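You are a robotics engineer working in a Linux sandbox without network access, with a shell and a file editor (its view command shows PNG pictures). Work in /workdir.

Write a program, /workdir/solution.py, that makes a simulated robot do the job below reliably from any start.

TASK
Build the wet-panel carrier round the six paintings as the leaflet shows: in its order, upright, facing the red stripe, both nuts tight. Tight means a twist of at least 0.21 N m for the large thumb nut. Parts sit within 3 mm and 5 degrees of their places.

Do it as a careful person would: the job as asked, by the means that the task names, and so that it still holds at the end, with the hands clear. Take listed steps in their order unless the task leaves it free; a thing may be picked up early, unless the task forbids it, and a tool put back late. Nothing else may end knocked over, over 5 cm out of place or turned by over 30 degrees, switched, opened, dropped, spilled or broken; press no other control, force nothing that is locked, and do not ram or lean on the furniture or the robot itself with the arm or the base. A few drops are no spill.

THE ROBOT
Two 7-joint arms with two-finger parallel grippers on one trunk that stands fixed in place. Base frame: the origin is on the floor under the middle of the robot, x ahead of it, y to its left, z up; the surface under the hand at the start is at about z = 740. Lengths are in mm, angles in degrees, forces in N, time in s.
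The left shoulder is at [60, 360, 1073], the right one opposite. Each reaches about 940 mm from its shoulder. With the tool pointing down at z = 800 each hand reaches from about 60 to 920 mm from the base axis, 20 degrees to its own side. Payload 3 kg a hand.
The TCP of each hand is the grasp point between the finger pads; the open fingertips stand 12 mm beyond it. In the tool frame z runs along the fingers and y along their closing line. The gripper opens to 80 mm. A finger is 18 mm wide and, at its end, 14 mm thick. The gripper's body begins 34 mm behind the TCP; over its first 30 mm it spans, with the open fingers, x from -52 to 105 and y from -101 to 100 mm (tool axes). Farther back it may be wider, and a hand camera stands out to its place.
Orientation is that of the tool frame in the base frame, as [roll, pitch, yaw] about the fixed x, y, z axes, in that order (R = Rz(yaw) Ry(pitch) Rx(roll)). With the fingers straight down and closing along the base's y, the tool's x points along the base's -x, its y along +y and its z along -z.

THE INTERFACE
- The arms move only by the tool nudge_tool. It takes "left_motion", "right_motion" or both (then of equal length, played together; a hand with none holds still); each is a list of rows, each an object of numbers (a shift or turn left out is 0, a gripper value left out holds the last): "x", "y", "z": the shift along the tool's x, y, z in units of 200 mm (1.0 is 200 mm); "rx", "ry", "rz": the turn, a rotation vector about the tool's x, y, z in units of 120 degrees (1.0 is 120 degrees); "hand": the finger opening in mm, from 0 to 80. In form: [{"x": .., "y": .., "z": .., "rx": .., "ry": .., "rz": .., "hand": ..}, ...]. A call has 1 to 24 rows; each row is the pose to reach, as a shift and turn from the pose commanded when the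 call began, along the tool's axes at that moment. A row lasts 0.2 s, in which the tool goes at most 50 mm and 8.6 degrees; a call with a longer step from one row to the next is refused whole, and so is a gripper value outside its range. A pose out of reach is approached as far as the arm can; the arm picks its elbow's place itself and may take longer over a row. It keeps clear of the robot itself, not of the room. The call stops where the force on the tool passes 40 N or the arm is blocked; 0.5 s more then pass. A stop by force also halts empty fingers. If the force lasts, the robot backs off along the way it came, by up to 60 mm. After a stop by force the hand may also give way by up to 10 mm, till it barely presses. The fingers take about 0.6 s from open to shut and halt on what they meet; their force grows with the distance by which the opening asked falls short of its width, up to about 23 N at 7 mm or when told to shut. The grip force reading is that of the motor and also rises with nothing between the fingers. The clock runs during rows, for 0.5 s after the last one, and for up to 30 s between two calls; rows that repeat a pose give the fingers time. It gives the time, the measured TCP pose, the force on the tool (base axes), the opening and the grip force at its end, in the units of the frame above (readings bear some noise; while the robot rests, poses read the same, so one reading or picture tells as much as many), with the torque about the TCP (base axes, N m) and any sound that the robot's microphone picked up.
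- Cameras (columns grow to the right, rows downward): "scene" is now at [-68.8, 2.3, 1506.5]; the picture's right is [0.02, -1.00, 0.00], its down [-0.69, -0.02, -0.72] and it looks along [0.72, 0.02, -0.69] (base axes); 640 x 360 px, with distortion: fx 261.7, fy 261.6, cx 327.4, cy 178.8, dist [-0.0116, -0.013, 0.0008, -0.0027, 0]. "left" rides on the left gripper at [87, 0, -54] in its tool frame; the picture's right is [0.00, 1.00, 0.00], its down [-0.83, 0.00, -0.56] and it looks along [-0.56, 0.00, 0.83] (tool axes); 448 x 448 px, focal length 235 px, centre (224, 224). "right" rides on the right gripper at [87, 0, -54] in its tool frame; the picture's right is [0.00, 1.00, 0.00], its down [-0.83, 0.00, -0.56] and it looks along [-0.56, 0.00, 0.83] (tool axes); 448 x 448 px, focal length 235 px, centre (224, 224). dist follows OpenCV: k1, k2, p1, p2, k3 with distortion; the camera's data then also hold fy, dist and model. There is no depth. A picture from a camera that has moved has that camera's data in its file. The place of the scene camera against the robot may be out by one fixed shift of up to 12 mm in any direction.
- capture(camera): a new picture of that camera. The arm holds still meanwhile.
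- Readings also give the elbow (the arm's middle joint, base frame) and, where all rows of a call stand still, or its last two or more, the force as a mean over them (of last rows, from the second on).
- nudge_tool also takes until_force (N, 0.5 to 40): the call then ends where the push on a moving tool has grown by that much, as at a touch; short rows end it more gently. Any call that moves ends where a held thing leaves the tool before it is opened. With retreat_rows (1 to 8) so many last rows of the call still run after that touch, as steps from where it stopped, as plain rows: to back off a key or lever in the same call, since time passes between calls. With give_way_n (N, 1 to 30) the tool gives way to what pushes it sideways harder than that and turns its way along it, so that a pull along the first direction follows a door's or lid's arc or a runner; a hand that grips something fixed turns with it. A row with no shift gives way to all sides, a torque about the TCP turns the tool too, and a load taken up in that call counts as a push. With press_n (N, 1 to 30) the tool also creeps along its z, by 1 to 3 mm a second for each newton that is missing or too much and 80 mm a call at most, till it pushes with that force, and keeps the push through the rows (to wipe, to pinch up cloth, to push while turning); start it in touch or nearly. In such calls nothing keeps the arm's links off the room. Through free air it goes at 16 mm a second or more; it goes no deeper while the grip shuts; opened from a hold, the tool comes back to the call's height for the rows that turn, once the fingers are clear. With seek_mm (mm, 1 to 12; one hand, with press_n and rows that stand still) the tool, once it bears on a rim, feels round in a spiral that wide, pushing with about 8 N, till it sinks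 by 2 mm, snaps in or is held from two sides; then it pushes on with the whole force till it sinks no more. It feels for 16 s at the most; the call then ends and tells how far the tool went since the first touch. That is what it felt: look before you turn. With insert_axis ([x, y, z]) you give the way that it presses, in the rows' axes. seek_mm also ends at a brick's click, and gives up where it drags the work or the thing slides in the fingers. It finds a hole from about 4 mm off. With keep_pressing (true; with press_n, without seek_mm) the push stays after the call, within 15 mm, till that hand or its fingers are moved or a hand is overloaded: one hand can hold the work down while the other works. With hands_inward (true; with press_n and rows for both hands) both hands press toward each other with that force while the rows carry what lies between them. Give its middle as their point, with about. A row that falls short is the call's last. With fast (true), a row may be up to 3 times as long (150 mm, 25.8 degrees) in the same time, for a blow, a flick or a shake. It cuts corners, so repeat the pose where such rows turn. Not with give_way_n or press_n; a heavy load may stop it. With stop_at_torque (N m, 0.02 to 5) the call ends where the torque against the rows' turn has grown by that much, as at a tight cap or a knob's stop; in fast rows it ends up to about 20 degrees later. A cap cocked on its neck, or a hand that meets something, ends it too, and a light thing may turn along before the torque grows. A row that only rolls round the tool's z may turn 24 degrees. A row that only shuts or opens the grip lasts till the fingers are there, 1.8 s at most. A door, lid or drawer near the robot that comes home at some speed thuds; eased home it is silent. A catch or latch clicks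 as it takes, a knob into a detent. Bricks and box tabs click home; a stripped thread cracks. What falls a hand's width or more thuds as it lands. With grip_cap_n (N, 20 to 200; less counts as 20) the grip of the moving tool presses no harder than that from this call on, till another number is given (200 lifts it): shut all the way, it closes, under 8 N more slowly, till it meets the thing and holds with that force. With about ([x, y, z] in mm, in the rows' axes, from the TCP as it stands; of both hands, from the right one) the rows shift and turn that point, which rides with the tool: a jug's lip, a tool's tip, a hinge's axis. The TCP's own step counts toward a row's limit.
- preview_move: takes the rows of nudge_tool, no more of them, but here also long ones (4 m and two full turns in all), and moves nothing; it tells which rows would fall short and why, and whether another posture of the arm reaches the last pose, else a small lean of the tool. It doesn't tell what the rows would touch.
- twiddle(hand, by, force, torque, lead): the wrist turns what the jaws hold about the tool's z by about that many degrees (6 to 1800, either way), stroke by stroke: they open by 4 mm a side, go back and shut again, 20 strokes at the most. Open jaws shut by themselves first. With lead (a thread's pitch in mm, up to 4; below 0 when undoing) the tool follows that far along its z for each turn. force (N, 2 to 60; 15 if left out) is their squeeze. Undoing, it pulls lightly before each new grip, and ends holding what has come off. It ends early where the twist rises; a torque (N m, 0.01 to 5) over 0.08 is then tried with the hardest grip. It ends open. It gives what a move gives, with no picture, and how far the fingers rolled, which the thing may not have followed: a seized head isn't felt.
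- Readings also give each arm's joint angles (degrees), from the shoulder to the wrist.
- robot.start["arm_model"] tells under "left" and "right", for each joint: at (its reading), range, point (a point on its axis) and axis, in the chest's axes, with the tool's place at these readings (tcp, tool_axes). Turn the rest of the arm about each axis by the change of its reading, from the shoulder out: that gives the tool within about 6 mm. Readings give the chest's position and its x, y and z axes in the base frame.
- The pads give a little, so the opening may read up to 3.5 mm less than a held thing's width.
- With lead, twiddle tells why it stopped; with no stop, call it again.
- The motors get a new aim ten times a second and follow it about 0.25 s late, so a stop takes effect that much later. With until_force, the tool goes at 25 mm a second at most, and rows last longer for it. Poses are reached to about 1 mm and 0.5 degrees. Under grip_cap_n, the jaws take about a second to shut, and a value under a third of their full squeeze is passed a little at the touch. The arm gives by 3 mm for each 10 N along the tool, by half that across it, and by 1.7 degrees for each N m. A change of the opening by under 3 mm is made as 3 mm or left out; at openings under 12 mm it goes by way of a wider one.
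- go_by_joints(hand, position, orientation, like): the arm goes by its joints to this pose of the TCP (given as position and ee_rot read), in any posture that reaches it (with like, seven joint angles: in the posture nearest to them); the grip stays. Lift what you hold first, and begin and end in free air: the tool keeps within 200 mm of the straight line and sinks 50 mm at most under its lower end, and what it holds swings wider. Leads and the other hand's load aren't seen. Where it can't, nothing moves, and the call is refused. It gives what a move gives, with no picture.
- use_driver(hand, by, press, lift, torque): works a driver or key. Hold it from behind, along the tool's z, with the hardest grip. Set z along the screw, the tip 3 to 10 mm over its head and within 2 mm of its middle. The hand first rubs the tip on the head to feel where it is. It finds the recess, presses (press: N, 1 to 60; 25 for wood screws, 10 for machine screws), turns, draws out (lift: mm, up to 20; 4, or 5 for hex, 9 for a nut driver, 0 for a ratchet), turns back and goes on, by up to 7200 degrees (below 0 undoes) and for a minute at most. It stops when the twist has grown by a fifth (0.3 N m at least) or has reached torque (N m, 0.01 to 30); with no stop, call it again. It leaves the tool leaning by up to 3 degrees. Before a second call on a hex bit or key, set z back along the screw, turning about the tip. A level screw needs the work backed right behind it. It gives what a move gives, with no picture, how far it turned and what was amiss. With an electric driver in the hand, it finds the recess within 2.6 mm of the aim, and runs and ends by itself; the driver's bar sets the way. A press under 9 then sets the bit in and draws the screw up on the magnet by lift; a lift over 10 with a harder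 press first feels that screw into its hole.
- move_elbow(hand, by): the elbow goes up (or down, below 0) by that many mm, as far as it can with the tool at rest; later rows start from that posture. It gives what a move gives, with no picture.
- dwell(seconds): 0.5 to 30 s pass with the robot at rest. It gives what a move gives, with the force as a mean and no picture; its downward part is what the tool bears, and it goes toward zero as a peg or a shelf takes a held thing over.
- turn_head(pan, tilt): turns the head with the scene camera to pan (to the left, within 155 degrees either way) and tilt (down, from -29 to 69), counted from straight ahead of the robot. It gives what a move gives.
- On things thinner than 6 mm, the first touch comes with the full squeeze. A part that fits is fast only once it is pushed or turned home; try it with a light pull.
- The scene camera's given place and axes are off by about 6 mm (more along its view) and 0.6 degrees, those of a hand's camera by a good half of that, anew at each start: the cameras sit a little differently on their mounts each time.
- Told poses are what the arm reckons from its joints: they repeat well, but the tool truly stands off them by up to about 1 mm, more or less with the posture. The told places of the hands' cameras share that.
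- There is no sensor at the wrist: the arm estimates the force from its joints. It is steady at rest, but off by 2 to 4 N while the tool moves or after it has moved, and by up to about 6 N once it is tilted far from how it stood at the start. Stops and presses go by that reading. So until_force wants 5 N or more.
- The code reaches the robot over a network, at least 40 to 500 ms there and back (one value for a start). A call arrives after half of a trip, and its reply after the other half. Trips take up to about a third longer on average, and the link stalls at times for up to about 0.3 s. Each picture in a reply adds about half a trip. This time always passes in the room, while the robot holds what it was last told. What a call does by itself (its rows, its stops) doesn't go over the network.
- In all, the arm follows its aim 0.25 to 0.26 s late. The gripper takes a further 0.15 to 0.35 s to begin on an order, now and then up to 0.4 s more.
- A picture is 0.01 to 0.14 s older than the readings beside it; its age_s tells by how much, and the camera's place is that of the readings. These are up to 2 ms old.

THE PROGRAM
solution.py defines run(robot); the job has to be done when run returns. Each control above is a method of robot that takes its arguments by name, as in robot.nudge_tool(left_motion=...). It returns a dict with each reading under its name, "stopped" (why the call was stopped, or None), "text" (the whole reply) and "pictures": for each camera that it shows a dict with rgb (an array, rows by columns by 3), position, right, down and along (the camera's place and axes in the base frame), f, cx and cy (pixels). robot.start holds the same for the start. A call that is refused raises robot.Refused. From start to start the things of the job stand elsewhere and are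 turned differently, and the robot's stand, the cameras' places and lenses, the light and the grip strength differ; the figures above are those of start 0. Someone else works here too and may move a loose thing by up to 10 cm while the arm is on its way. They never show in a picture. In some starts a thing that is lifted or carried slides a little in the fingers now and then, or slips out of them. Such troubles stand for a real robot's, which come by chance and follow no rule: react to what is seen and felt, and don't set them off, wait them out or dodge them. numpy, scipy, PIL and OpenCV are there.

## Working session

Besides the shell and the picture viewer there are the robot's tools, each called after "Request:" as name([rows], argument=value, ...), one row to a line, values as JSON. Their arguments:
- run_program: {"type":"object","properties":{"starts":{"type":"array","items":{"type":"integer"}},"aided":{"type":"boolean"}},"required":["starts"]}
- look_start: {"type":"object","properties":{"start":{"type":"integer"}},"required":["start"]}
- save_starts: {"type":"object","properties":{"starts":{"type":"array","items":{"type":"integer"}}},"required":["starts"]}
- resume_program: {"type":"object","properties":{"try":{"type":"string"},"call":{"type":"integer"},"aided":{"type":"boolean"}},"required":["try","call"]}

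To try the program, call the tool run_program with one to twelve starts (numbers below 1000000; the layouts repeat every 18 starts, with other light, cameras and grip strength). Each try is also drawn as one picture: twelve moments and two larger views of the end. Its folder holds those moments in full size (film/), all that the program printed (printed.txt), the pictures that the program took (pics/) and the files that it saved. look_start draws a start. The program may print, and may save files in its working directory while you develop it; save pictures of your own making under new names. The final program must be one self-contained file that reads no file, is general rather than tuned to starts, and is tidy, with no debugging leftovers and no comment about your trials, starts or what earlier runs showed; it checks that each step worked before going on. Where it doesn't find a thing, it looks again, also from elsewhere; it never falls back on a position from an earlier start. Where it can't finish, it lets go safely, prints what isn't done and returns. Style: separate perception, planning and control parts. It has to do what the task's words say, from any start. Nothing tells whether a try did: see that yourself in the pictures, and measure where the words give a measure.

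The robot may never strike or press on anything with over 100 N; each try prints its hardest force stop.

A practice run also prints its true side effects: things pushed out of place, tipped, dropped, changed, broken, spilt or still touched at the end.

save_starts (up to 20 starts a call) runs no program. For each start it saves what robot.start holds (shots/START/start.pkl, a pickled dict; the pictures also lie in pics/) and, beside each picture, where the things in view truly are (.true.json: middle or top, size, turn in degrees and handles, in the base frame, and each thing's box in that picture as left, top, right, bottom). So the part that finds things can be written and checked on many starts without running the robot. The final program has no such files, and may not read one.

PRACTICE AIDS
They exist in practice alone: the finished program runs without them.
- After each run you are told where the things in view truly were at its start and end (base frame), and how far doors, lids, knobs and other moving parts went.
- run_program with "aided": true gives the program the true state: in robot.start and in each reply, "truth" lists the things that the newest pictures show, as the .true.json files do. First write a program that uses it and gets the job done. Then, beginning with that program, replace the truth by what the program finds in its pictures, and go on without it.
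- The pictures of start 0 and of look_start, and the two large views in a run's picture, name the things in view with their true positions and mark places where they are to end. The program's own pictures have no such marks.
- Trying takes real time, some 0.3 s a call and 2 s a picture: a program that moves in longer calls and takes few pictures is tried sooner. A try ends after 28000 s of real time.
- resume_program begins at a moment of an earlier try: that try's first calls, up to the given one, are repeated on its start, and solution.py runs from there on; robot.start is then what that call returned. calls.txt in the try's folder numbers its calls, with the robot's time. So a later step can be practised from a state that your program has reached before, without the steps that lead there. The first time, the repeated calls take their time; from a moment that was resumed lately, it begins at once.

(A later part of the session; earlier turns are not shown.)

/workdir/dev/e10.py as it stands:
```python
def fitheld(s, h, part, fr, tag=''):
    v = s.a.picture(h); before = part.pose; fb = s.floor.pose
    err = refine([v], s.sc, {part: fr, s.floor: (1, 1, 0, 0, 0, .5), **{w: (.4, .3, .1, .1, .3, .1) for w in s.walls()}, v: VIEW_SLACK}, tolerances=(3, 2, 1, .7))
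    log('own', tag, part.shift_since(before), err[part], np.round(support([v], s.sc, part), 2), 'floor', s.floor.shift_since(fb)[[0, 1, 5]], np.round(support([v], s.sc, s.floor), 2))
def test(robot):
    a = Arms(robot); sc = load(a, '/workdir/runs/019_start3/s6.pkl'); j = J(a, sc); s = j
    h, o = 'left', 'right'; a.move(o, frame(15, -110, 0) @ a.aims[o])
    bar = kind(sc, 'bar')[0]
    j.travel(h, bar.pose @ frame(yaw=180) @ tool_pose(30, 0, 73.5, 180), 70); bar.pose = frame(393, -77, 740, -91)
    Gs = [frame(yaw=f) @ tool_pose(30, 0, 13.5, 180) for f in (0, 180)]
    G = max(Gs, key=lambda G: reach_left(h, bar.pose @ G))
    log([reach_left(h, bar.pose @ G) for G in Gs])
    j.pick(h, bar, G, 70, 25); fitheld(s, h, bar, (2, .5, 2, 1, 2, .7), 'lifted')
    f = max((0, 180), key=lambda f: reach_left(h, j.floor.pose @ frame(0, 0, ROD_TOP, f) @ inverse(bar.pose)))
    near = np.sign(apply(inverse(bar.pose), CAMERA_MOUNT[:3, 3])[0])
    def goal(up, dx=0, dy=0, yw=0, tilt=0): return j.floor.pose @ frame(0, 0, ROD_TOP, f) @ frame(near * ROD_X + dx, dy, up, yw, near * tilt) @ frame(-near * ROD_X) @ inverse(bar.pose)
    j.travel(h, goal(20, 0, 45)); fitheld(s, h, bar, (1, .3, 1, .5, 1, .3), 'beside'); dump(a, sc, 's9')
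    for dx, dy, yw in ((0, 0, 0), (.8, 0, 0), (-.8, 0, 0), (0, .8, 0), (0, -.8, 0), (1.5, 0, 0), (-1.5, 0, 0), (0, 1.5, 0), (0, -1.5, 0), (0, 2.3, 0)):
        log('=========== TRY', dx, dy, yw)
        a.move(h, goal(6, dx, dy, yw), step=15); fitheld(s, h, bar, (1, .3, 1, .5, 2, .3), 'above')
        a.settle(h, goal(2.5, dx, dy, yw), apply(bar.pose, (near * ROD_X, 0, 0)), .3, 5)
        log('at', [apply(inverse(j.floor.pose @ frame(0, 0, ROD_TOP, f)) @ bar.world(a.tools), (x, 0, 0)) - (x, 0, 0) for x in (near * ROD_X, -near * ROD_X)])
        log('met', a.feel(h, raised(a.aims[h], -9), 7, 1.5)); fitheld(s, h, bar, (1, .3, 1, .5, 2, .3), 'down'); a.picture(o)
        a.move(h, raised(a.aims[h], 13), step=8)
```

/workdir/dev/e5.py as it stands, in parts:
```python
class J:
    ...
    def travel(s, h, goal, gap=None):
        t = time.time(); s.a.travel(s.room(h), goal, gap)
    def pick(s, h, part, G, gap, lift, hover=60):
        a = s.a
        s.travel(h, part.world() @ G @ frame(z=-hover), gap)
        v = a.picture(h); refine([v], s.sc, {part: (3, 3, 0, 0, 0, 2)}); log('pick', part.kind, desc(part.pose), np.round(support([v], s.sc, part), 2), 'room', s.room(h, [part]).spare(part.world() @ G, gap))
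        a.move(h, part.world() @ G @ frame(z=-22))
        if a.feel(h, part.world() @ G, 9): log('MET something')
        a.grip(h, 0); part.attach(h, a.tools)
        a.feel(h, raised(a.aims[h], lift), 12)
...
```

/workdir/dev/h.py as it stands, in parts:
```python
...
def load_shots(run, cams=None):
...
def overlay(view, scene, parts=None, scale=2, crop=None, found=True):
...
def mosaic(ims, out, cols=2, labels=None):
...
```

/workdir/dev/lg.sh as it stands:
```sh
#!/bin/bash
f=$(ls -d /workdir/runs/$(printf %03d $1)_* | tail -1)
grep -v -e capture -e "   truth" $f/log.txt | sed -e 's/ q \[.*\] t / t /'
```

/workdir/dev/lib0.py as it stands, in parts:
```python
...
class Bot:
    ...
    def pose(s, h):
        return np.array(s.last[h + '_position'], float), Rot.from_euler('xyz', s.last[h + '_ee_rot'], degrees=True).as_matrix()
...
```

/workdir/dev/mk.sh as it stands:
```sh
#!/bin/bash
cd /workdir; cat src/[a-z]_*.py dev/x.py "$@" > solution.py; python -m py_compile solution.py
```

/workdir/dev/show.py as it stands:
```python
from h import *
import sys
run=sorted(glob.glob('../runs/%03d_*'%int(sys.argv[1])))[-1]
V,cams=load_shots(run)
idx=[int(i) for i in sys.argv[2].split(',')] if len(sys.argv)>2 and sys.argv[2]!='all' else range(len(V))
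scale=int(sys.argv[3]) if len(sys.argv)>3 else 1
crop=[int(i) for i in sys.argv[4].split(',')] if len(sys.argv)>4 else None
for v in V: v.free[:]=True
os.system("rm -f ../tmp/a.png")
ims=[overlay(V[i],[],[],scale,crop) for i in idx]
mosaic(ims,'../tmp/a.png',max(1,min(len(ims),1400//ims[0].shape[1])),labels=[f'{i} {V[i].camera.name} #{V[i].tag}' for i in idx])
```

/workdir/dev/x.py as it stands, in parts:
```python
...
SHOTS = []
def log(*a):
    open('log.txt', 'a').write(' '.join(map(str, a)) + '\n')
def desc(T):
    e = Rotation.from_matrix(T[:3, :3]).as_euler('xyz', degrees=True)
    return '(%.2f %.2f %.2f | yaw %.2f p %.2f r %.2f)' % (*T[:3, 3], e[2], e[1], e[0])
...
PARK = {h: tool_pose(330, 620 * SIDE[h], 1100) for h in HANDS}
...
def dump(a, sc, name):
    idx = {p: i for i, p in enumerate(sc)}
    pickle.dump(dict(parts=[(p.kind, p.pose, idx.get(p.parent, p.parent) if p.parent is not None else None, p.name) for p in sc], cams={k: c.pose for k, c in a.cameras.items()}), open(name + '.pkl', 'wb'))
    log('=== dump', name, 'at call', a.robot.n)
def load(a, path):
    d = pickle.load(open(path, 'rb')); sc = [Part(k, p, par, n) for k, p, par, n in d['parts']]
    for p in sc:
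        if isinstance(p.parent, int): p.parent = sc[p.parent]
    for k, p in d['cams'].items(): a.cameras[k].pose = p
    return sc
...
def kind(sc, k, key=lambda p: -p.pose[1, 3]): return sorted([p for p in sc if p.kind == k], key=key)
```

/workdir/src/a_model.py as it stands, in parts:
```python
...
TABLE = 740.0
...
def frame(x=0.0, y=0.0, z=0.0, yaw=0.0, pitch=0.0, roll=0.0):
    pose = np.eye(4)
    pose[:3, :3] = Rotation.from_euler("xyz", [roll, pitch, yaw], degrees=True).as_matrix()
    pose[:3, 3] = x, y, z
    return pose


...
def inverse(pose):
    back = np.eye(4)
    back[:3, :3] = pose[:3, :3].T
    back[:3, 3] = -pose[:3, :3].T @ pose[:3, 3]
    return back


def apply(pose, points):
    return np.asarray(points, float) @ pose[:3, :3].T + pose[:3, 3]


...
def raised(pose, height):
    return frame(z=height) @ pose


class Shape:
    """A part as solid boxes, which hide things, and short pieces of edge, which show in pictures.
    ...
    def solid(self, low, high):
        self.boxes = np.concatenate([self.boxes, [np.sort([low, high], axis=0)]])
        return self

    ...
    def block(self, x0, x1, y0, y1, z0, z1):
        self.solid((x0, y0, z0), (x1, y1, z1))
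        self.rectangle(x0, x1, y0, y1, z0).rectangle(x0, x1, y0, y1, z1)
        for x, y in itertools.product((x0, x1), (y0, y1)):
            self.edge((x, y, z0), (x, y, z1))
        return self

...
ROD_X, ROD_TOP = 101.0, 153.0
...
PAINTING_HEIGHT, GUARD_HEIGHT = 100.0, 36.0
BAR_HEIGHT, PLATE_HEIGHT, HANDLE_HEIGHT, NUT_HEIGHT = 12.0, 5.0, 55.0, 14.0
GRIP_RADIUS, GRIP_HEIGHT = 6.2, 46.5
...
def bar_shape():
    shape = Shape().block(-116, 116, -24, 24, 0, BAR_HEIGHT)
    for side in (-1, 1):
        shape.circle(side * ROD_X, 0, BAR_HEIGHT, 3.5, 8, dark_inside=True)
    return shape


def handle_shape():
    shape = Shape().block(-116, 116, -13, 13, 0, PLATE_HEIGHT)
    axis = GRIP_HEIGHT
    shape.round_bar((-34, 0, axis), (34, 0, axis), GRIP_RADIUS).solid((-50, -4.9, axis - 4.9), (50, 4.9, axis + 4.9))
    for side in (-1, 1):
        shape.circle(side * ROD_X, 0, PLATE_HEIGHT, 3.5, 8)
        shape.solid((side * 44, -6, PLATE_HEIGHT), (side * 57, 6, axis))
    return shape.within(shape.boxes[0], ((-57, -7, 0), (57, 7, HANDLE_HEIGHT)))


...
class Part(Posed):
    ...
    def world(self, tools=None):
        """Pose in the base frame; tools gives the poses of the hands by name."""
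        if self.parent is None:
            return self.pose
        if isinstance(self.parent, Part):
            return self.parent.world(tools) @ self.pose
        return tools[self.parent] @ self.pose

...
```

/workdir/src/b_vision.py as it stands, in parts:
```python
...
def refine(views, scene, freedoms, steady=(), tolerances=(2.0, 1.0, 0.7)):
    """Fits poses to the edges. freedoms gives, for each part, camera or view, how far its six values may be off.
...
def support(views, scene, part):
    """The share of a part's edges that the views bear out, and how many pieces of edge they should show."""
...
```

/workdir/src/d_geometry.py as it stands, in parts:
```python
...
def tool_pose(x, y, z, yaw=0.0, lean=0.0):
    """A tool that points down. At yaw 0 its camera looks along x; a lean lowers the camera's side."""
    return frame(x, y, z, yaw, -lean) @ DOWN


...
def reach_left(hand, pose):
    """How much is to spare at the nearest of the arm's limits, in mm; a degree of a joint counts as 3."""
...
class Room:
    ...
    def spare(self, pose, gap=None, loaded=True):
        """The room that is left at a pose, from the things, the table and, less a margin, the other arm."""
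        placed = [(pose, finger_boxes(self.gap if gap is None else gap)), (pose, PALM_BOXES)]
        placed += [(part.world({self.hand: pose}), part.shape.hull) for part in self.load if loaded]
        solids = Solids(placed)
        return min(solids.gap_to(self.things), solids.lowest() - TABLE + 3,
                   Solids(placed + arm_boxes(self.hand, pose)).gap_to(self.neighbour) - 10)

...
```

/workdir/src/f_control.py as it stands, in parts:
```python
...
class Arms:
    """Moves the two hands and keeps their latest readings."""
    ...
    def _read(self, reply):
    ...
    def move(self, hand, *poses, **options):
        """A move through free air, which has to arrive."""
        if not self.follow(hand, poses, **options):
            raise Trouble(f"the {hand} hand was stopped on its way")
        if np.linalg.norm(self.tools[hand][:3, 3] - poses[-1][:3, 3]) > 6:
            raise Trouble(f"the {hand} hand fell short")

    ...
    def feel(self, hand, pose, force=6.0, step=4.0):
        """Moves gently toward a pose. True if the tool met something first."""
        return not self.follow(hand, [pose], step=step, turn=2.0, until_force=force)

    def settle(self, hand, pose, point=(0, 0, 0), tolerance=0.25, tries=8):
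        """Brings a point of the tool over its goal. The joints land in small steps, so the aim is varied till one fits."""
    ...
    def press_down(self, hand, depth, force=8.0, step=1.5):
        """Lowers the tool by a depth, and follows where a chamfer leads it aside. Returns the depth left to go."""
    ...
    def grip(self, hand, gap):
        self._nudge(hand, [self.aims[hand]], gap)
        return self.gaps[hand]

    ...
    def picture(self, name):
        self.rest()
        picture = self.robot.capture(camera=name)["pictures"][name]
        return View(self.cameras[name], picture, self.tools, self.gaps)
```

```bash
cd /workdir; dev/lg.sh 23 | grep -v -e "nudge l [1234]  " -e "met False" -e "own above" | sed -e "s/{'until_force': 7}//" | cut -c1-170; cd dev; python show.py 23 0,1,2,3,4,5 1
```

```text
  #1 nudge r 3  [672.2, -270.6, 981.4] [179.9, 23.9, -80.8] F [-1.0, 0.4, 0.4] M [0.19, -0.07, -0.13] gap 79.6 t 188.5 
  #3 go_by l 0 {'like': array([ 42.,  -4.,   0., 132.,  -0.,  52., -50.])} [432.7, 25.8, 1013.7] [179.9, 0.0, 88.3] F [0.9, -0.1, -0.3] M [0.09, -0.06, 0.04] gap 12.5 t 1
  #4 nudge l 5  [433.5, 25.5, 814.2] [180.0, -0.1, 88.3] F [-2.1, 0.6, -0.1] M [-0.14, -0.24, 0.0] gap 70.2 t 194.4 
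[np.float64(-34.34665816714289), np.float64(161.3167640461375)]
  #6 go_by l 0 {'like': array([ 51.,   8.,   0., 131.,  -0.,  41., -40.])} [393.3, -46.9, 933.3] [179.9, -0.2, 88.8] F [1.9, 1.3, -0.2] M [-0.1, -0.01, 0.05] gap 70.2 t 1
pick bar (393.23 -75.32 740.00 | yaw -91.00 p 0.00 r 0.00) [ 0.46 67.6 ] room 4.5
  #11 nudge l 6 {'until_force': 9} [394.0, -45.2, 754.0] [180.0, -0.1, 88.8] F [0.0, 0.0, 2.1] M [-0.04, -0.18, 0.09] gap 70.2 t 201.8 
  #13 nudge l 7 {'until_force': 12} [393.5, -44.7, 778.6] [179.9, -0.1, 88.8] F [-0.7, 0.5, -2.0] M [-0.09, -0.3, 0.07] gap 47.6 t 205.5 
own lifted [-0.04  0.5  -0.04 -0.49 -0.03  0.33] [0.49 0.37 0.51 0.73 0.14 0.08] [ 0.76 37.9 ] floor [0. 0. 0.] [0. 0.]
  #16 nudge l 5  [393.7, -44.6, 978.3] [180.0, -0.2, 88.8] F [0.6, -0.8, -0.9] M [0.28, -0.21, -0.01] gap 47.6 t 208.4 
  #17 go_by l 0 {'like': array([ 30.,  17.,   0., 110.,   0.,  53.,  39.])} [595.2, 50.3, 978.4] [-179.6, -0.3, -170.8] F [-2.6, -0.7, -2.0] M [0.12, -0.41, 0.1] gap 47.6
own beside [-0.32  0.07  0.24 -0.06  0.52 -0.07] [0.41 0.25 0.31 0.48 0.13 0.08] [ 0.72 37.89] floor [-1.36  0.37 -0.21] [ 0.95 40.64]
=== dump s9 at call 20
=========== TRY 0 0 0
at [array([0.19, 0.27, 2.5 ]), array([0.19, 0.13, 3.09])]
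  #29 nudge l 7  [599.6, 5.5, 901.3] [-179.5, 0.3, -170.8] F [-0.4, 0.7, 0.4] M [-0.04, -0.21, 0.12] gap 47.6 t 222.1 
own down [ 0.02  0.04 -0.22 -0.01 -0.04 -0.03] [0.41 0.25 0.22 0.46 0.13 0.08] [ 0.74 37.89] floor [-0.14  0.11  0.05] [ 0.95 17.58]
=========== TRY 0.8 0 0
at [array([1.24, 0.1 , 3.24]), array([1.23, 0.27, 1.95])]
  #43 nudge l 6  [600.5, 6.6, 900.8] [-179.6, -0.2, -170.8] F [-0.9, 0.4, -0.1] M [-0.16, -0.31, 0.01] gap 47.6 t 233.3 
own down [ 0.23  0.03 -0.26 -0.14 -0.15 -0.01] [0.41 0.25 0.22 0.45 0.14 0.08] [ 0.77 37.9 ] floor [ 0.03 -0.06  0.1 ] [ 0.95 45.66]
=========== TRY -0.8 0 0
at [array([-1.  ,  0.09,  1.69]), array([-1.  , -0.27,  1.5 ])]
  #53 nudge l 7  [599.2, 5.9, 899.8] [-179.1, 0.1, -170.8] F [-0.8, -0.2, -0.5] M [-0.04, -0.38, 0.07] gap 47.6 t 241.5 
own down [ 0.06 -0.    0.11 -0.07  0.06 -0.02] [0.41 0.25 0.23 0.47 0.15 0.08] [ 0.73 37.89] floor [0.12 0.09 0.01] [ 0.89 17.58]
=========== TRY 0 0.8 0
at [array([-0.21,  1.  ,  2.54]), array([-0.22,  0.81,  3.45])]
  #65 nudge l 7  [599.8, 7.2, 901.3] [-179.0, 0.5, -170.8] F [-0.1, 1.7, -0.9] M [-0.18, -0.06, 0.09] gap 47.6 t 251.5 
own down [-0.01 -0.01 -0.02 -0.26 -0.07 -0.06] [0.41 0.25 0.21 0.4  0.14 0.08] [ 0.8 36.2] floor [-0.04  0.13 -0.01] [ 0.96 17.59]
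=========== TRY 0 -0.8 0
at [array([ 0.19, -0.97,  3.5 ]), array([ 0.19, -1.32,  2.83])]
  #76 nudge l 7  [600.7, 5.2, 901.7] [-179.1, 0.0, -170.8] F [-0.1, 0.9, -0.7] M [-0.07, -0.1, 0.08] gap 47.6 t 260.5 
own down [ 0.02 -0.01  0.28 -0.12  0.18 -0.09] [0.41 0.25 0.23 0.45 0.15 0.08] [ 0.72 36.19] floor [-0.09  0.01 -0.02] [ 0.98 45.63]
=========== TRY 1.5 0 0
at [array([ 1.13, -0.31,  3.41]), array([1.13, 1.12, 3.72])]
  #90 nudge l 6  [601.1, 6.6, 901.9] [-179.0, 0.5, -170.6] F [-2.1, -0.9, 1.0] M [-0.2, -0.29, 0.06] gap 47.6 t 271.9 
own down [ 0.11 -0.03  0.28 -0.14  0.07 -0.08] [0.41 0.25 0.22 0.4  0.15 0.08] [ 0.78 36.19] floor [0.05 0.15 0.06] [ 0.93 45.66]
=========== TRY -1.5 0 0
at [array([-1.38,  0.36,  2.44]), array([-1.38, -0.02,  2.31])]
  #104 nudge l 7  [599.3, 6.5, 899.6] [-178.5, 0.3, -170.8] F [0.2, -0.4, -0.2] M [-0.07, -0.16, 0.16] gap 47.6 t 283.3 
own down [ 0.06 -0.    0.16 -0.11  0.14 -0.  ] [0.41 0.25 0.22 0.37 0.15 0.08] [ 0.76 36.18] floor [ 0.22 -0.18  0.02] [ 0.96 17.58]
=========== TRY 0 1.5 0
at [array([-0.09,  1.52,  1.1 ]), array([-0.09,  1.07,  1.96])]
  #114 nudge l 6  [599.8, 7.2, 900.8] [-178.3, 0.8, -170.8] F [-0.3, -2.4, 1.9] M [-0.06, -0.28, 0.04] gap 47.6 t 291.3 
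own down [-0.02 -0.01 -0.09 -0.08 -0.05 -0.04] [0.41 0.25 0.21 0.37 0.13 0.08] [ 0.81 36.19] floor [-0.17  0.02  0.04] [ 0.87 11.05]
=========== TRY 0 -1.5 0
at [array([ 0.38, -1.02,  2.84]), array([ 0.38, -1.41,  1.71])]
  #128 nudge l 7  [600.6, 5.7, 904.3] [-178.0, 0.1, -170.8] F [0.2, 0.0, -1.2] M [-0.14, -0.2, -0.05] gap 47.6 t 302.9 stopped in row 7 (left hand): the force on the tool
      stopped in row 7 (left hand): the force on the tool changed by as much as was asked; the commanded pose now lies on the row's line, as far along as the tool got
met True
own down [-0.08 -0.    0.17 -0.05  0.56 -0.05] [0.41 0.25 0.22 0.47 0.13 0.08] [ 0.72 36.14] floor [ 0.06 -0.   -0.04] [ 0.94 34.01]
=========== TRY 0 2.3 0
at [array([-0.77,  2.18,  3.1 ]), array([-0.77,  2.16,  2.9 ])]
  #142 nudge l 7  [599.3, 7.5, 902.8] [-178.4, 1.8, -170.8] F [-1.2, -3.6, 2.3] M [-0.14, -0.54, -0.23] gap 47.6 t 314.3 
own down [-0.01 -0.    0.13  0.08 -0.05 -0.06] [0.41 0.25 0.21 0.38 0.12 0.08] [ 0.84 36.14] floor [-0.07 -0.02 -0.02] [0.94 6.05]
```

View /workdir/tmp/a.png

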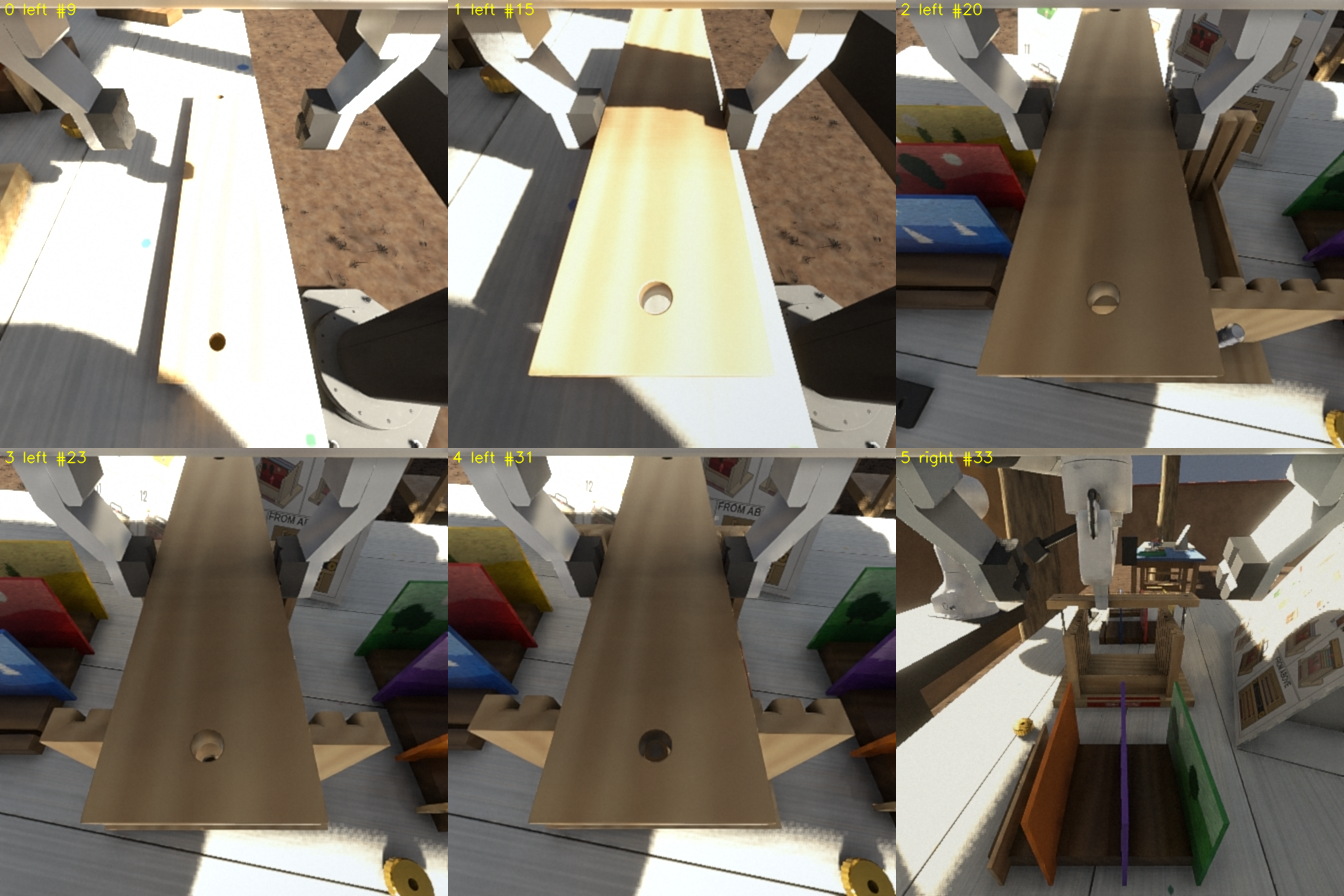

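```bash
cd /workdir; python - <<'E'
s=open('dev/e10.py').read()
open('dev/e10.py','w').write(s[:s.index('def test(')])
E
cat > dev/e11.py <<'E'
def onto(j, h, bar, seat, opening):
    a = j.a
    f = max((0, 180), key=lambda f: reach_left(h, j.floor.pose @ frame(0, 0, ROD_TOP, f) @ inverse(bar.pose)))
    def goal(up, dy=0): return j.floor.pose @ frame(0, dy, ROD_TOP + up, f) @ inverse(bar.pose)
    j.travel(h, goal(20, 45)); fitheld(j, h, bar, (1, .3, 1, .5, 1, .3), 'beside')
    a.move(h, goal(6), step=15); fitheld(j, h, bar, (1, .3, 1, .5, 1, .3), 'above')
    a.settle(h, goal(2.5), apply(bar.pose, (0, 0, 0)), .4, 4)
    log('left', a.press_down(h, bar.world(a.tools)[2, 3] - TABLE - seat + .5, 7, 2)); fitheld(j, h, bar, (1, .3, 1, .5, 2, .3), 'down')
    a.grip(h, opening); bar.parent, bar.pose = j.floor, frame(0, 0, seat, f); a.move(h, raised(a.aims[h], 70))
def test(robot):
    a = Arms(robot); sc = load(a, '/workdir/runs/023_start3/s9.pkl'); j = J(a, sc); s = j
    h, o = 'left', 'right'
    onto(j, h, kind(sc, 'bar')[0], 123, 62)
    hd = kind(sc, 'handle')[0]
    G = max([frame(yaw=f) @ tool_pose(22, 0, GRIP_HEIGHT - 2, 180) for f in (0, 180)], key=lambda G: reach_left(h, hd.pose @ G))
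    j.pick(h, hd, G, 34, 25); fitheld(s, h, hd, (2, .5, 2, 2, 2, .7), 'lifted'); a.picture(o)
    onto(j, h, hd, 135, 30); j.travel(h, PARK[h]); dump(a, sc, 's10')
    h = 'right'
    nut = kind(sc, 'nut')[0]
    ys = np.arange(0, 360, 15)
    room = j.room(h, [nut]); sp = [min(room.spare(tool_pose(*nut.pose[:2, 3], TABLE + 16, y), 44), reach_left(h, tool_pose(*nut.pose[:2, 3], TABLE + 16, y))) for y in ys]; log(np.round(sp))
    y = ys[np.argmax(np.array(sp) + 1e-3 * np.cos(np.radians(ys - 45)))]
    nut.pose = frame(*nut.pose[:3, 3], y)
    j.pick(h, nut, tool_pose(0, 0, 17), 44, 25); fitheld(s, h, nut, (2, .3, 1, .5, 1, 0), 'lifted')
    def goal(up, yaw): return j.floor.pose @ frame(-ROD_X, 0, ROD_TOP + up, yaw) @ inverse(nut.pose)
    yaw = max((0, 180), key=lambda y: reach_left(h, goal(0, y)))
    j.travel(h, goal(25, yaw)); fitheld(s, h, nut, (1, .3, 1, .5, 1, 0), 'above')
    a.move(h, goal(8, yaw)); fitheld(s, h, nut, (1, .3, 1, .5, 1, 0), 'above')
    a.settle(h, goal(3, yaw), apply(nut.pose, (0, 0, 0)), .3, 5); dump(a, sc, 's11')
    log('met', a.feel(h, goal(-6, yaw), 5, 1)); a.picture(h)
    for i in range(4):
        rep = robot.twiddle(hand=h, by=1800 if i else 90, force=15, lead=1.0, torque=0.3); a._read(rep); a.picture(h)
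E
dev/mk.sh dev/e5.py dev/e8.py dev/e10.py dev/e11.py
```

```text
(no output)
```

Request:
resume_program(try="023_start3", call=160, aided=true)

```text
start 3: the program ran to its end; ended at 487 s after 76 calls; force stops 0; side effects: none; picture: runs/024_start3/film.png
truly, at the start (base frame, mm): carrier floor middle [631.0, 11.0, 816.0], turned 9.0 degrees; grooved end wall middle [589.0, 406.0, 805.0], turned -77.0 degrees; plywood guard middle [553.0, 224.0, 763.0], turned -81.0 degrees; grooved end wall middle [513.0, -439.0, 805.0], turned 66.0 degrees; plywood guard middle [567.0, -238.0, 763.0], turned -81.0 degrees; landscape painting middle [666.0, -222.0, 795.0], turned -81.0 degrees; landscape painting middle [593.0, 230.0, 795.0], turned -81.0 degrees; landscape painting middle [725.0, -213.0, 795.0], turned -81.0 degrees; landscape painting middle [712.0, 248.0, 795.0], turned -81.0 degrees; landscape painting middle [607.0, -232.0, 795.0], turned -81.0 degrees; landscape painting middle [652.0, 239.0, 795.0], turned -81.0 degrees; clamping bar middle [433.0, -4.0, 746.0], turned -92.0 degrees; carrying handle middle [471.0, 300.0, 767.0], turned 88.0 degrees; large thumb nut middle [508.0, -143.0, 747.0], turned 0.0 degrees; large thumb nut middle [629.0, -510.0, 747.0], turned 38.0 degrees; slotted drying block middle [633.0, 236.0, 750.0], turned -81.0 degrees
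truly, at the end (base frame, mm): carrier floor middle [629.0, 9.0, 816.0], turned 9.0 degrees; grooved end wall middle [706.0, 22.0, 804.0], turned -171.0 degrees; plywood guard middle [639.0, -53.0, 773.0], turned 9.0 degrees; grooved end wall middle [553.0, -4.0, 805.0], turned 9.0 degrees; plywood guard middle [567.0, -238.0, 763.0], turned -81.0 degrees; landscape painting middle [666.0, -222.0, 795.0], turned -81.0 degrees; landscape painting middle [593.0, 230.0, 795.0], turned -81.0 degrees; landscape painting middle [725.0, -213.0, 795.0], turned -81.0 degrees; landscape painting middle [711.0, 248.0, 795.0], turned -81.0 degrees; landscape painting middle [607.0, -232.0, 795.0], turned -81.0 degrees; landscape painting middle [652.0, 239.0, 795.0], turned -81.0 degrees; clamping bar middle [629.0, 9.0, 873.0], turned 9.0 degrees; carrying handle middle [626.0, 9.0, 906.0], turned -171.0 degrees; large thumb nut middle [529.0, -7.0, 883.0], turned -26.0 degrees; large thumb nut middle [629.0, -510.0, 747.0], turned 38.0 degrees; slotted drying block middle [646.0, -225.0, 750.0], turned -81.0 degrees
```

```bash
cd /workdir; dev/lg.sh 24 | grep -v -e "nudge . [12345]  " -e "met False" -e go_by | sed -e "s/{'until_force': 7}//" | cut -c1-400; cd dev; python show.py 24 3,4,7,10,11,13,14,15,16 1
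```

```text
own beside [ 0.11  0.09 -0.05 -0.08  0.12 -0.01] [0.41 0.25 0.32 0.46 0.14 0.08] [ 0.75 37.88] floor [-0.38 -0.24  0.02] [ 0.94 40.63]
own above [ 0.07  0.04 -0.05 -0.05 -0.34  0.07] [0.41 0.25 0.28 0.47 0.13 0.08] [ 0.7  37.89] floor [ 0.06  0.05 -0.  ] [0.98 6.66]
  #8 nudge l 17  [600.2, 5.6, 876.8] [-179.6, 0.4, -170.8] F [-0.4, 0.2, 0.8] M [-0.08, -0.3, 0.14] gap 47.6 t 223.0 
left 0.3227252146658657
own down [ 0.09 -0.   -0.06 -0.03 -0.17 -0.04] [0.41 0.25 0.18 0.41 0.14 0.08] [ 0.8 34.9] floor [-0.34  0.41 -0.01] [ 0.83 18.07]
pick handle (472.04 299.92 740.00 | yaw 88.60 p 0.00 r 0.00) [ 0.42 64.71] room 5.152082042647812
  #18 nudge l 6 {'until_force': 9} [472.8, 321.8, 784.4] [179.8, 0.0, 88.4] F [-1.8, -0.1, 1.2] M [0.05, -0.17, -0.14] gap 33.5 t 235.4 
  #20 nudge l 7 {'until_force': 12} [472.3, 321.8, 809.6] [179.9, 0.0, 88.4] F [-1.1, -0.3, -3.5] M [-0.09, -0.22, -0.01] gap 12.1 t 238.5 
own lifted [-1.89  0.36  0.77 -0.61  0.1   0.41] [0.61 0.37 0.75 0.31 0.55 0.1 ] [ 0.89 36.11] floor [0. 0. 0.] [0. 0.]
own beside [-0.25  0.12 -0.49  0.16  0.3  -0.12] [0.48 0.25 0.52 0.26 0.41 0.1 ] [ 0.85 37.77] floor [ 0.21 -0.08 -0.23] [ 0.95 15.41]
own above [ 0.12  0.09  0.29  0.01 -0.25  0.04] [0.47 0.25 0.42 0.24 0.38 0.09] [ 0.89 36.82] floor [0.08 0.32 0.11] [ 0.81 33.53]
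  #36 nudge l 11  [606.9, 7.3, 919.8] [-179.7, 0.0, -171.0] F [-1.0, -1.2, 1.4] M [0.21, -0.13, -0.01] gap 12.1 t 256.5 
left 0.2594447681331076
own down [-0.02  0.07  0.02 -0.12  0.07 -0.02] [0.47 0.25 0.41 0.23 0.39 0.09] [ 0.92 35.81] floor [ 0.11 -0.08  0.02] [ 0.8  30.66]
=== dump s10 at call 42
[  1.   7.   7.  -2. -15. -16. -14.   2.  -2. -21. -21. -25.  -2.   7.   7. -14. -28. -47. -14.   2.  -2. -21. -21.  -8.]
pick nut (507.51 -143.55 740.00 | yaw 15.02 p 0.00 r 0.00) [ 0.78 21.52] room 8.0
  #48 nudge r 6 {'until_force': 9} [508.0, -143.4, 757.3] [179.9, 0.0, -165.2] F [-0.7, 1.0, 0.2] M [0.19, -0.01, -0.1] gap 43.7 t 272.1 
  #50 nudge r 7 {'until_force': 12} [507.6, -143.6, 782.0] [179.9, 0.0, -165.2] F [0.0, 0.6, -1.7] M [0.28, 0.09, -0.11] gap 26.5 t 275.3 
own lifted [-1.09 -0.    0.44  0.04  0.7  -0.  ] [0.81 0.26 0.58 0.46 0.62 0.  ] [ 0.85 16.85] floor [0.88 0.2  0.2 ] [ 0.92 25.28]
  #53 nudge r 6  [507.3, -144.1, 1021.8] [179.9, -0.1, -165.2] F [0.6, 1.3, -1.6] M [0.12, 0.08, -0.05] gap 26.5 t 278.4 
own above [-0.07  0.02  0.09 -0.01 -0.05  0.  ] [0.61 0.26 0.47 0.49 0.68 0.  ] [ 0.73 16.87] floor [-0.57 -0.56 -0.18] [ 0.8  61.28]
own above [ 0.26 -0.03 -0.    0.01  0.26  0.  ] [0.6  0.26 0.45 0.48 0.63 0.  ] [ 0.84 16.87] floor [-0.01 -0.08  0.07] [ 0.74 55.91]
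=== dump s11 at call 61
  #62 nudge r 10 {'until_force': 5} [530.8, -5.0, 903.8] [180.0, 1.2, -171.1] F [-1.0, 0.5, 0.7] M [0.11, -0.01, -0.1] gap 26.5 t 287.4 
  #65 twidd r 0 {'by': 90, 'force': 15, 'lead': 1.0, 'torque': 0.3} [530.5, -5.7, 903.9] [178.8, -0.3, 98.6] F [0.2, 0.7, -1.2] M [0.21, 0.13, -0.09] gap 41.7 t 295.8 
      fingers rolled: 90.0 | strokes: 2
  #68 twidd r 0 {'by': 1800, 'force': 15, 'lead': 1.0, 'torque': 0.3} [530.0, -6.3, 901.0] [179.5, -0.8, 77.9] F [-0.2, 1.0, -0.9] M [0.07, 0.01, -0.11] gap 41.3 t 360.6 
      fingers rolled: 920.0 | strokes: 6
  #71 twidd r 0 {'by': 1800, 'force': 15, 'lead': 1.0, 'torque': 0.3} [529.1, -7.7, 898.6] [-179.9, -1.2, 77.3] F [0.8, 0.4, -0.1] M [0.27, 0.05, -0.22] gap 41.3 t 424.6 
      fingers rolled: 900.0 | strokes: 6
  #74 twidd r 0 {'by': 1800, 'force': 15, 'lead': 1.0, 'torque': 0.3} [528.9, -7.4, 897.2] [179.1, 0.3, -162.1] F [-1.3, 1.8, -1.1] M [0.01, -0.08, -0.1] gap 41.3 t 485.3 it turns too hard, or the strokes slip, at about 0.24 N m
      fingers rolled: 559.0 | strokes: 6 | stopped: it turns too hard, or the strokes slip, at about 0.24 N m
```

View /workdir/tmp/a.png

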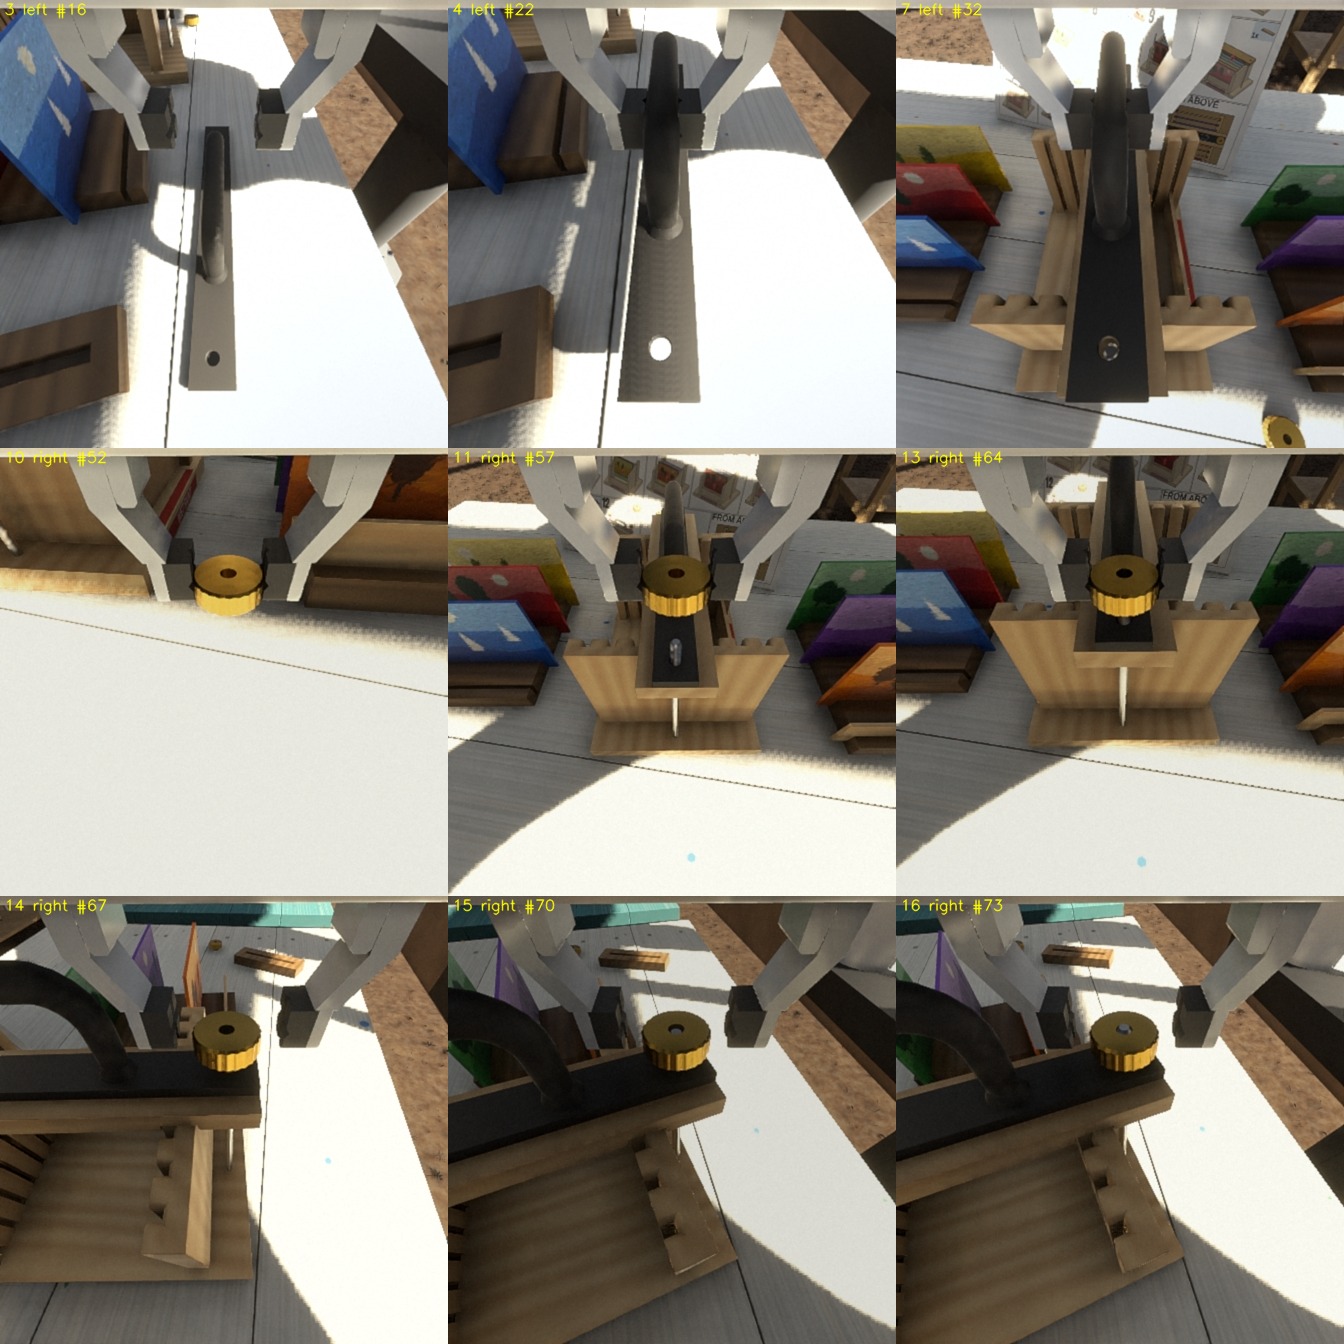

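```bash
cd /workdir/dev; ls ../runs/024_start3/film; python - <<'E'
from h import *
V,cams=load_shots('../runs/024_start3')
for v in V[8:]:
    print(v.tag,[(t['name'][-4:],t['centre'],t['tilt'],t['foot_top_z']) for t in v.truth if t['name'] in('clamping bar','carrying handle') or (t['name']=='large thumb nut' and t['centre'][2]>800)])
ims=[overlay(V[i],[],[],3,(110,80,340,260)) for i in (14,15,16,17)]
mosaic(ims,'../tmp/a.png',2)
E
```

```text
00_186s.png
01_197s.png
02_208s.png
03_223s.png
04_235s.png
05_248s.png
06_278s.png
07_296s.png
08_361s.png
09_425s.png
10_485s.png
11_487s.png
38 [(' bar', [631.0, 10.0, 865.0], 0, [859.0, 871.0]), ('ndle', [631.0, 11.0, 903.0], 0, [875.0, 930.0])]
46 [(' bar', [631.0, 10.0, 865.0], 0, [859.0, 871.0]), ('ndle', [631.0, 11.0, 898.0], 0, [871.0, 926.0])]
52 [(' bar', [631.0, 10.0, 865.0], 0, [859.0, 871.0]), ('ndle', [631.0, 11.0, 898.0], 0, [871.0, 926.0])]
57 [(' bar', [631.0, 10.0, 865.0], 0, [859.0, 871.0]), ('ndle', [631.0, 11.0, 898.0], 0, [871.0, 926.0]), (' nut', [531.0, -5.0, 925.0], 1, [918.0, 933.0])]
60 [(' bar', [631.0, 10.0, 865.0], 0, [859.0, 871.0]), ('ndle', [631.0, 11.0, 898.0], 0, [871.0, 926.0]), (' nut', [530.0, -5.0, 908.0], 1, [901.0, 915.0])]
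64 [(' bar', [631.0, 10.0, 865.0], 0, [859.0, 871.0]), ('ndle', [631.0, 11.0, 898.0], 0, [871.0, 926.0]), (' nut', [531.0, -5.0, 894.0], 1, [887.0, 901.0])]
67 [(' bar', [631.0, 10.0, 865.0], 0, [859.0, 871.0]), ('ndle', [631.0, 11.0, 898.0], 0, [871.0, 926.0]), (' nut', [531.0, -5.0, 890.0], 0, [883.0, 897.0])]
70 [(' bar', [630.0, 9.0, 865.0], 0, [859.0, 871.0]), ('ndle', [630.0, 10.0, 898.0], 0, [871.0, 926.0]), (' nut', [530.0, -6.0, 887.0], 0, [880.0, 894.0])]
73 [(' bar', [629.0, 9.0, 865.0], 0, [859.0, 871.0]), ('ndle', [629.0, 9.0, 898.0], 0, [871.0, 926.0]), (' nut', [529.0, -7.0, 885.0], 0, [878.0, 892.0])]
76 [(' bar', [629.0, 9.0, 873.0], 6, [856.0, 891.0]), ('ndle', [626.0, 9.0, 906.0], 6, [868.0, 945.0]), (' nut', [529.0, -7.0, 883.0], 0, [876.0, 890.0])]
```

View /workdir/tmp/a.png

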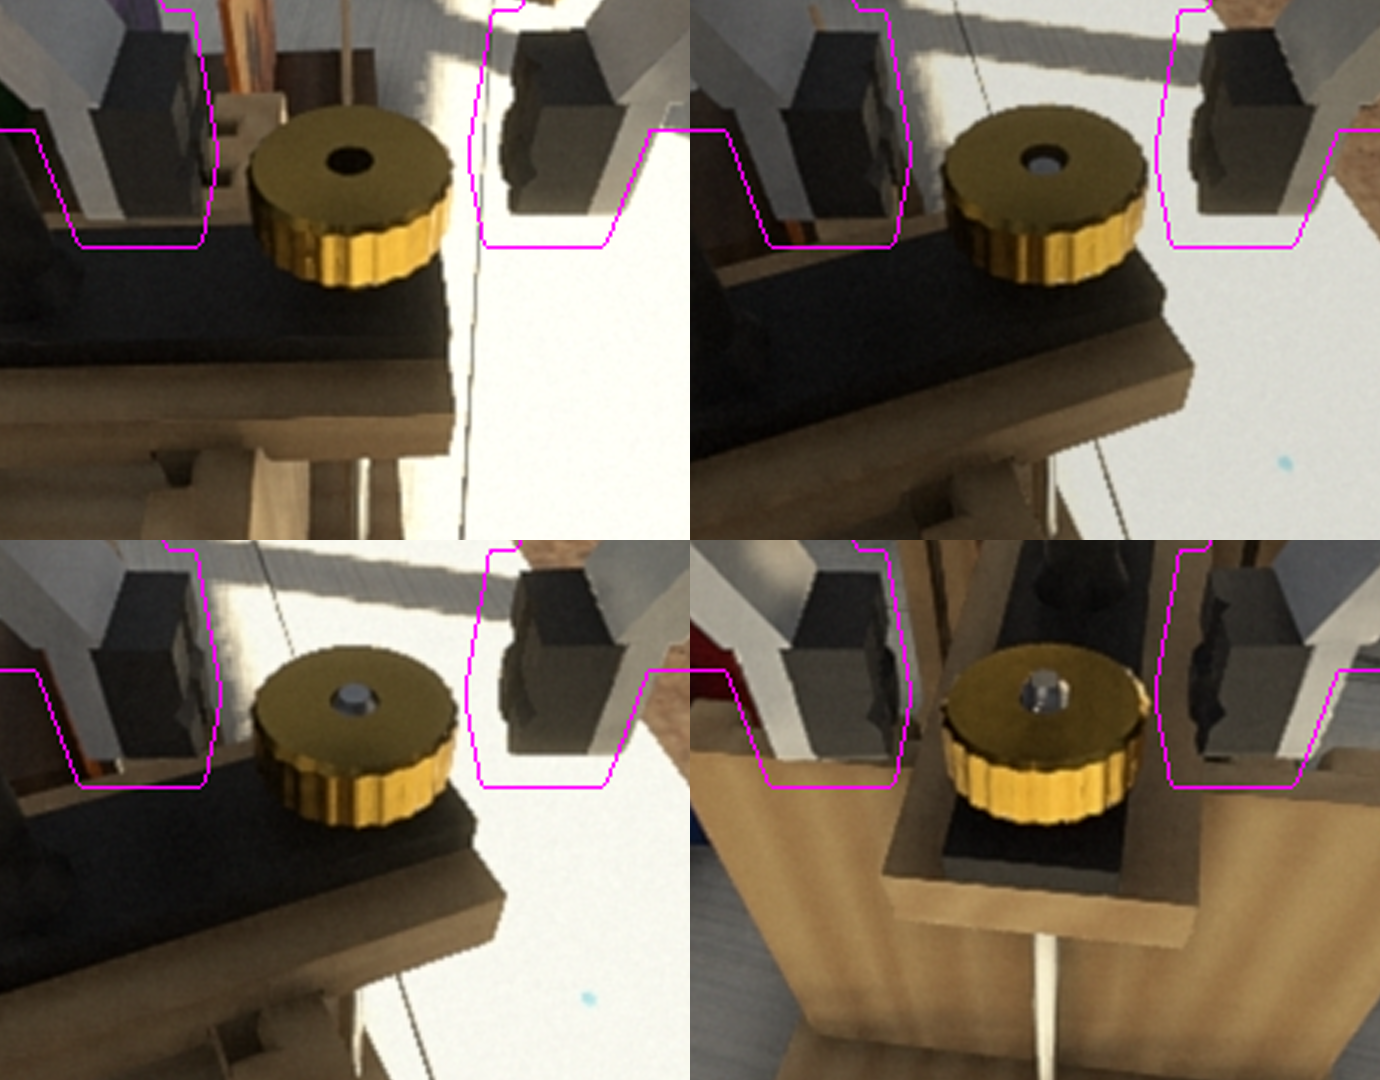

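```bash
cd /workdir; python - <<'E'
p='src/a_model.py'; s=open(p).read()
s=s.replace("    shape = Shape().block(-116, 116, -24, 24, 0, BAR_HEIGHT)\n","    shape = Shape().block(-116, 116, -24, 24, BAR_PAD, BAR_HEIGHT).solid((-60, -18, 0), (60, 18, BAR_PAD))\n")
s=s.replace("BAR_HEIGHT, PLATE_HEIGHT, HANDLE_HEIGHT, NUT_HEIGHT = 12.0, 5.0, 55.0, 14.0","BAR_HEIGHT, BAR_PAD, PLATE_HEIGHT, HANDLE_HEIGHT, NUT_HEIGHT = 12.0, 4.0, 5.0, 55.0, 14.0")
s=s.replace("BAR_HEIGHT, 3.5, 8, dark_inside=True)","BAR_HEIGHT, 3.8, 8)").replace("PLATE_HEIGHT, 3.5, 8)","PLATE_HEIGHT, 3.8, 8)")
open(p,'w').write(s)
s=open('dev/e11.py').read()
open('dev/e11.py','w').write(s[:s.index('def test(')])
E
cat > dev/e12.py <<'E'
def tw(a, h, **kw):
    rep = a.robot.twiddle(hand=h, **kw); a._read(rep); log('keys', [k for k in rep if not k.startswith(('left', 'right'))]); v = a.picture(h)
    log('   T', [(t['name'][-4:], t['centre'], t['tilt'], t['yaw']) for t in SHOTS[-1][2]['truth'] if t['name'] in ('clamping bar', 'carrier floor') or (t['name'] == 'large thumb nut' and t['centre'][2] > 800)])
    return v
def over(j, h, nut, side, yaw, up):
    a = j.a
    for i in range(2):
        v = a.picture(h); refine([v], j.sc, {nut: (2, 2, 2, 0, 0, 0), j.floor: (2, 2, 0, 0, 0, 1)}); log('nut', desc(nut.pose), support([v], j.sc, nut))
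        a.move(h, j.floor.pose @ tool_pose(*nut.pose[:2, 3], nut.pose[2, 3] + up, yaw))
def test(robot):
    a = Arms(robot); sc = load(a, '/workdir/runs/024_start3/s11.pkl'); j = J(a, sc); s = j
    for p in sc:
        if p.kind in ('bar', 'handle'): p.pose[2, 3] -= 4
    h = 'right'; nut = [p for p in sc if p.parent == h][0]
    log('met', a.feel(h, raised(a.aims[h], -15), 5, 1))
    a.grip(h, 40); nut.parent, nut.pose = j.floor, frame(-ROD_X, 0, 143)
    over(j, h, nut, -1, 180, 20)
    tw(a, h, by=900, force=10, lead=1.0); nut.pose[2, 3] -= 2.5; over(j, h, nut, -1, 180, 20)
    tw(a, h, by=900, force=10, lead=1.0); nut.pose[2, 3] -= 2.5; over(j, h, nut, -1, 180, 20)
    a.move(h, raised(a.aims[h], 60))
    n2 = [p for p in sc if p.kind == 'nut' and p is not nut][0]
    room = j.room(h, [n2]); ys = np.arange(0, 360, 15); sp = [min(room.spare(tool_pose(*n2.pose[:2, 3], TABLE + 16, y), 44), reach_left(h, tool_pose(*n2.pose[:2, 3], TABLE + 16, y))) for y in ys]; log(np.round(sp))
    n2.pose = frame(*n2.pose[:3, 3], ys[np.argmax(sp)])
    j.pick(h, n2, tool_pose(0, 0, 17), 44, 25); fitheld(s, h, n2, (2, .3, 1, .5, 1, 0), 'lifted')
    def goal(up, yaw): return j.floor.pose @ frame(ROD_X, 0, ROD_TOP + up, yaw) @ inverse(n2.pose)
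    log([reach_left(h, goal(0, y)) for y in (0, 180)]); yaw = max((0, 180), key=lambda y: reach_left(h, goal(0, y)))
    j.travel(h, goal(25, yaw)); fitheld(s, h, n2, (1, .3, 1, .5, 1, 0), 'above')
    a.settle(h, goal(3, yaw), apply(n2.pose, (0, 0, 0)), .4, 4)
    log('met', a.feel(h, raised(a.aims[h], -15), 5, 1))
    a.grip(h, 40); n2.parent, n2.pose = j.floor, frame(ROD_X, 0, 143)
    for i in range(2):
        over(j, h, n2, 1, yaw, 20); tw(a, h, by=900, force=10, lead=1.0); n2.pose[2, 3] -= 2.5
    dump(a, sc, 's12')
    over(j, h, n2, 1, yaw, 20); tw(a, h, by=900, force=10, lead=1.0, torque=.3); n2.pose[2, 3] = 136
    a.move(h, raised(a.aims[h], 60)); j.travel(h, j.floor.pose @ tool_pose(-ROD_X, 0, 200, 180))
    over(j, h, nut, -1, 180, 20); tw(a, h, by=900, force=10, lead=1.0, torque=.3); nut.pose[2, 3] = 136
    dump(a, sc, 's13')
    for t in (.3, .4, .6, 1.0):
        over(j, h, nut, -1, 180, 19); tw(a, h, by=90, force=15, lead=1.0, torque=t)
E
dev/mk.sh dev/e5.py dev/e8.py dev/e10.py dev/e12.py
```

```text
(no output)
```

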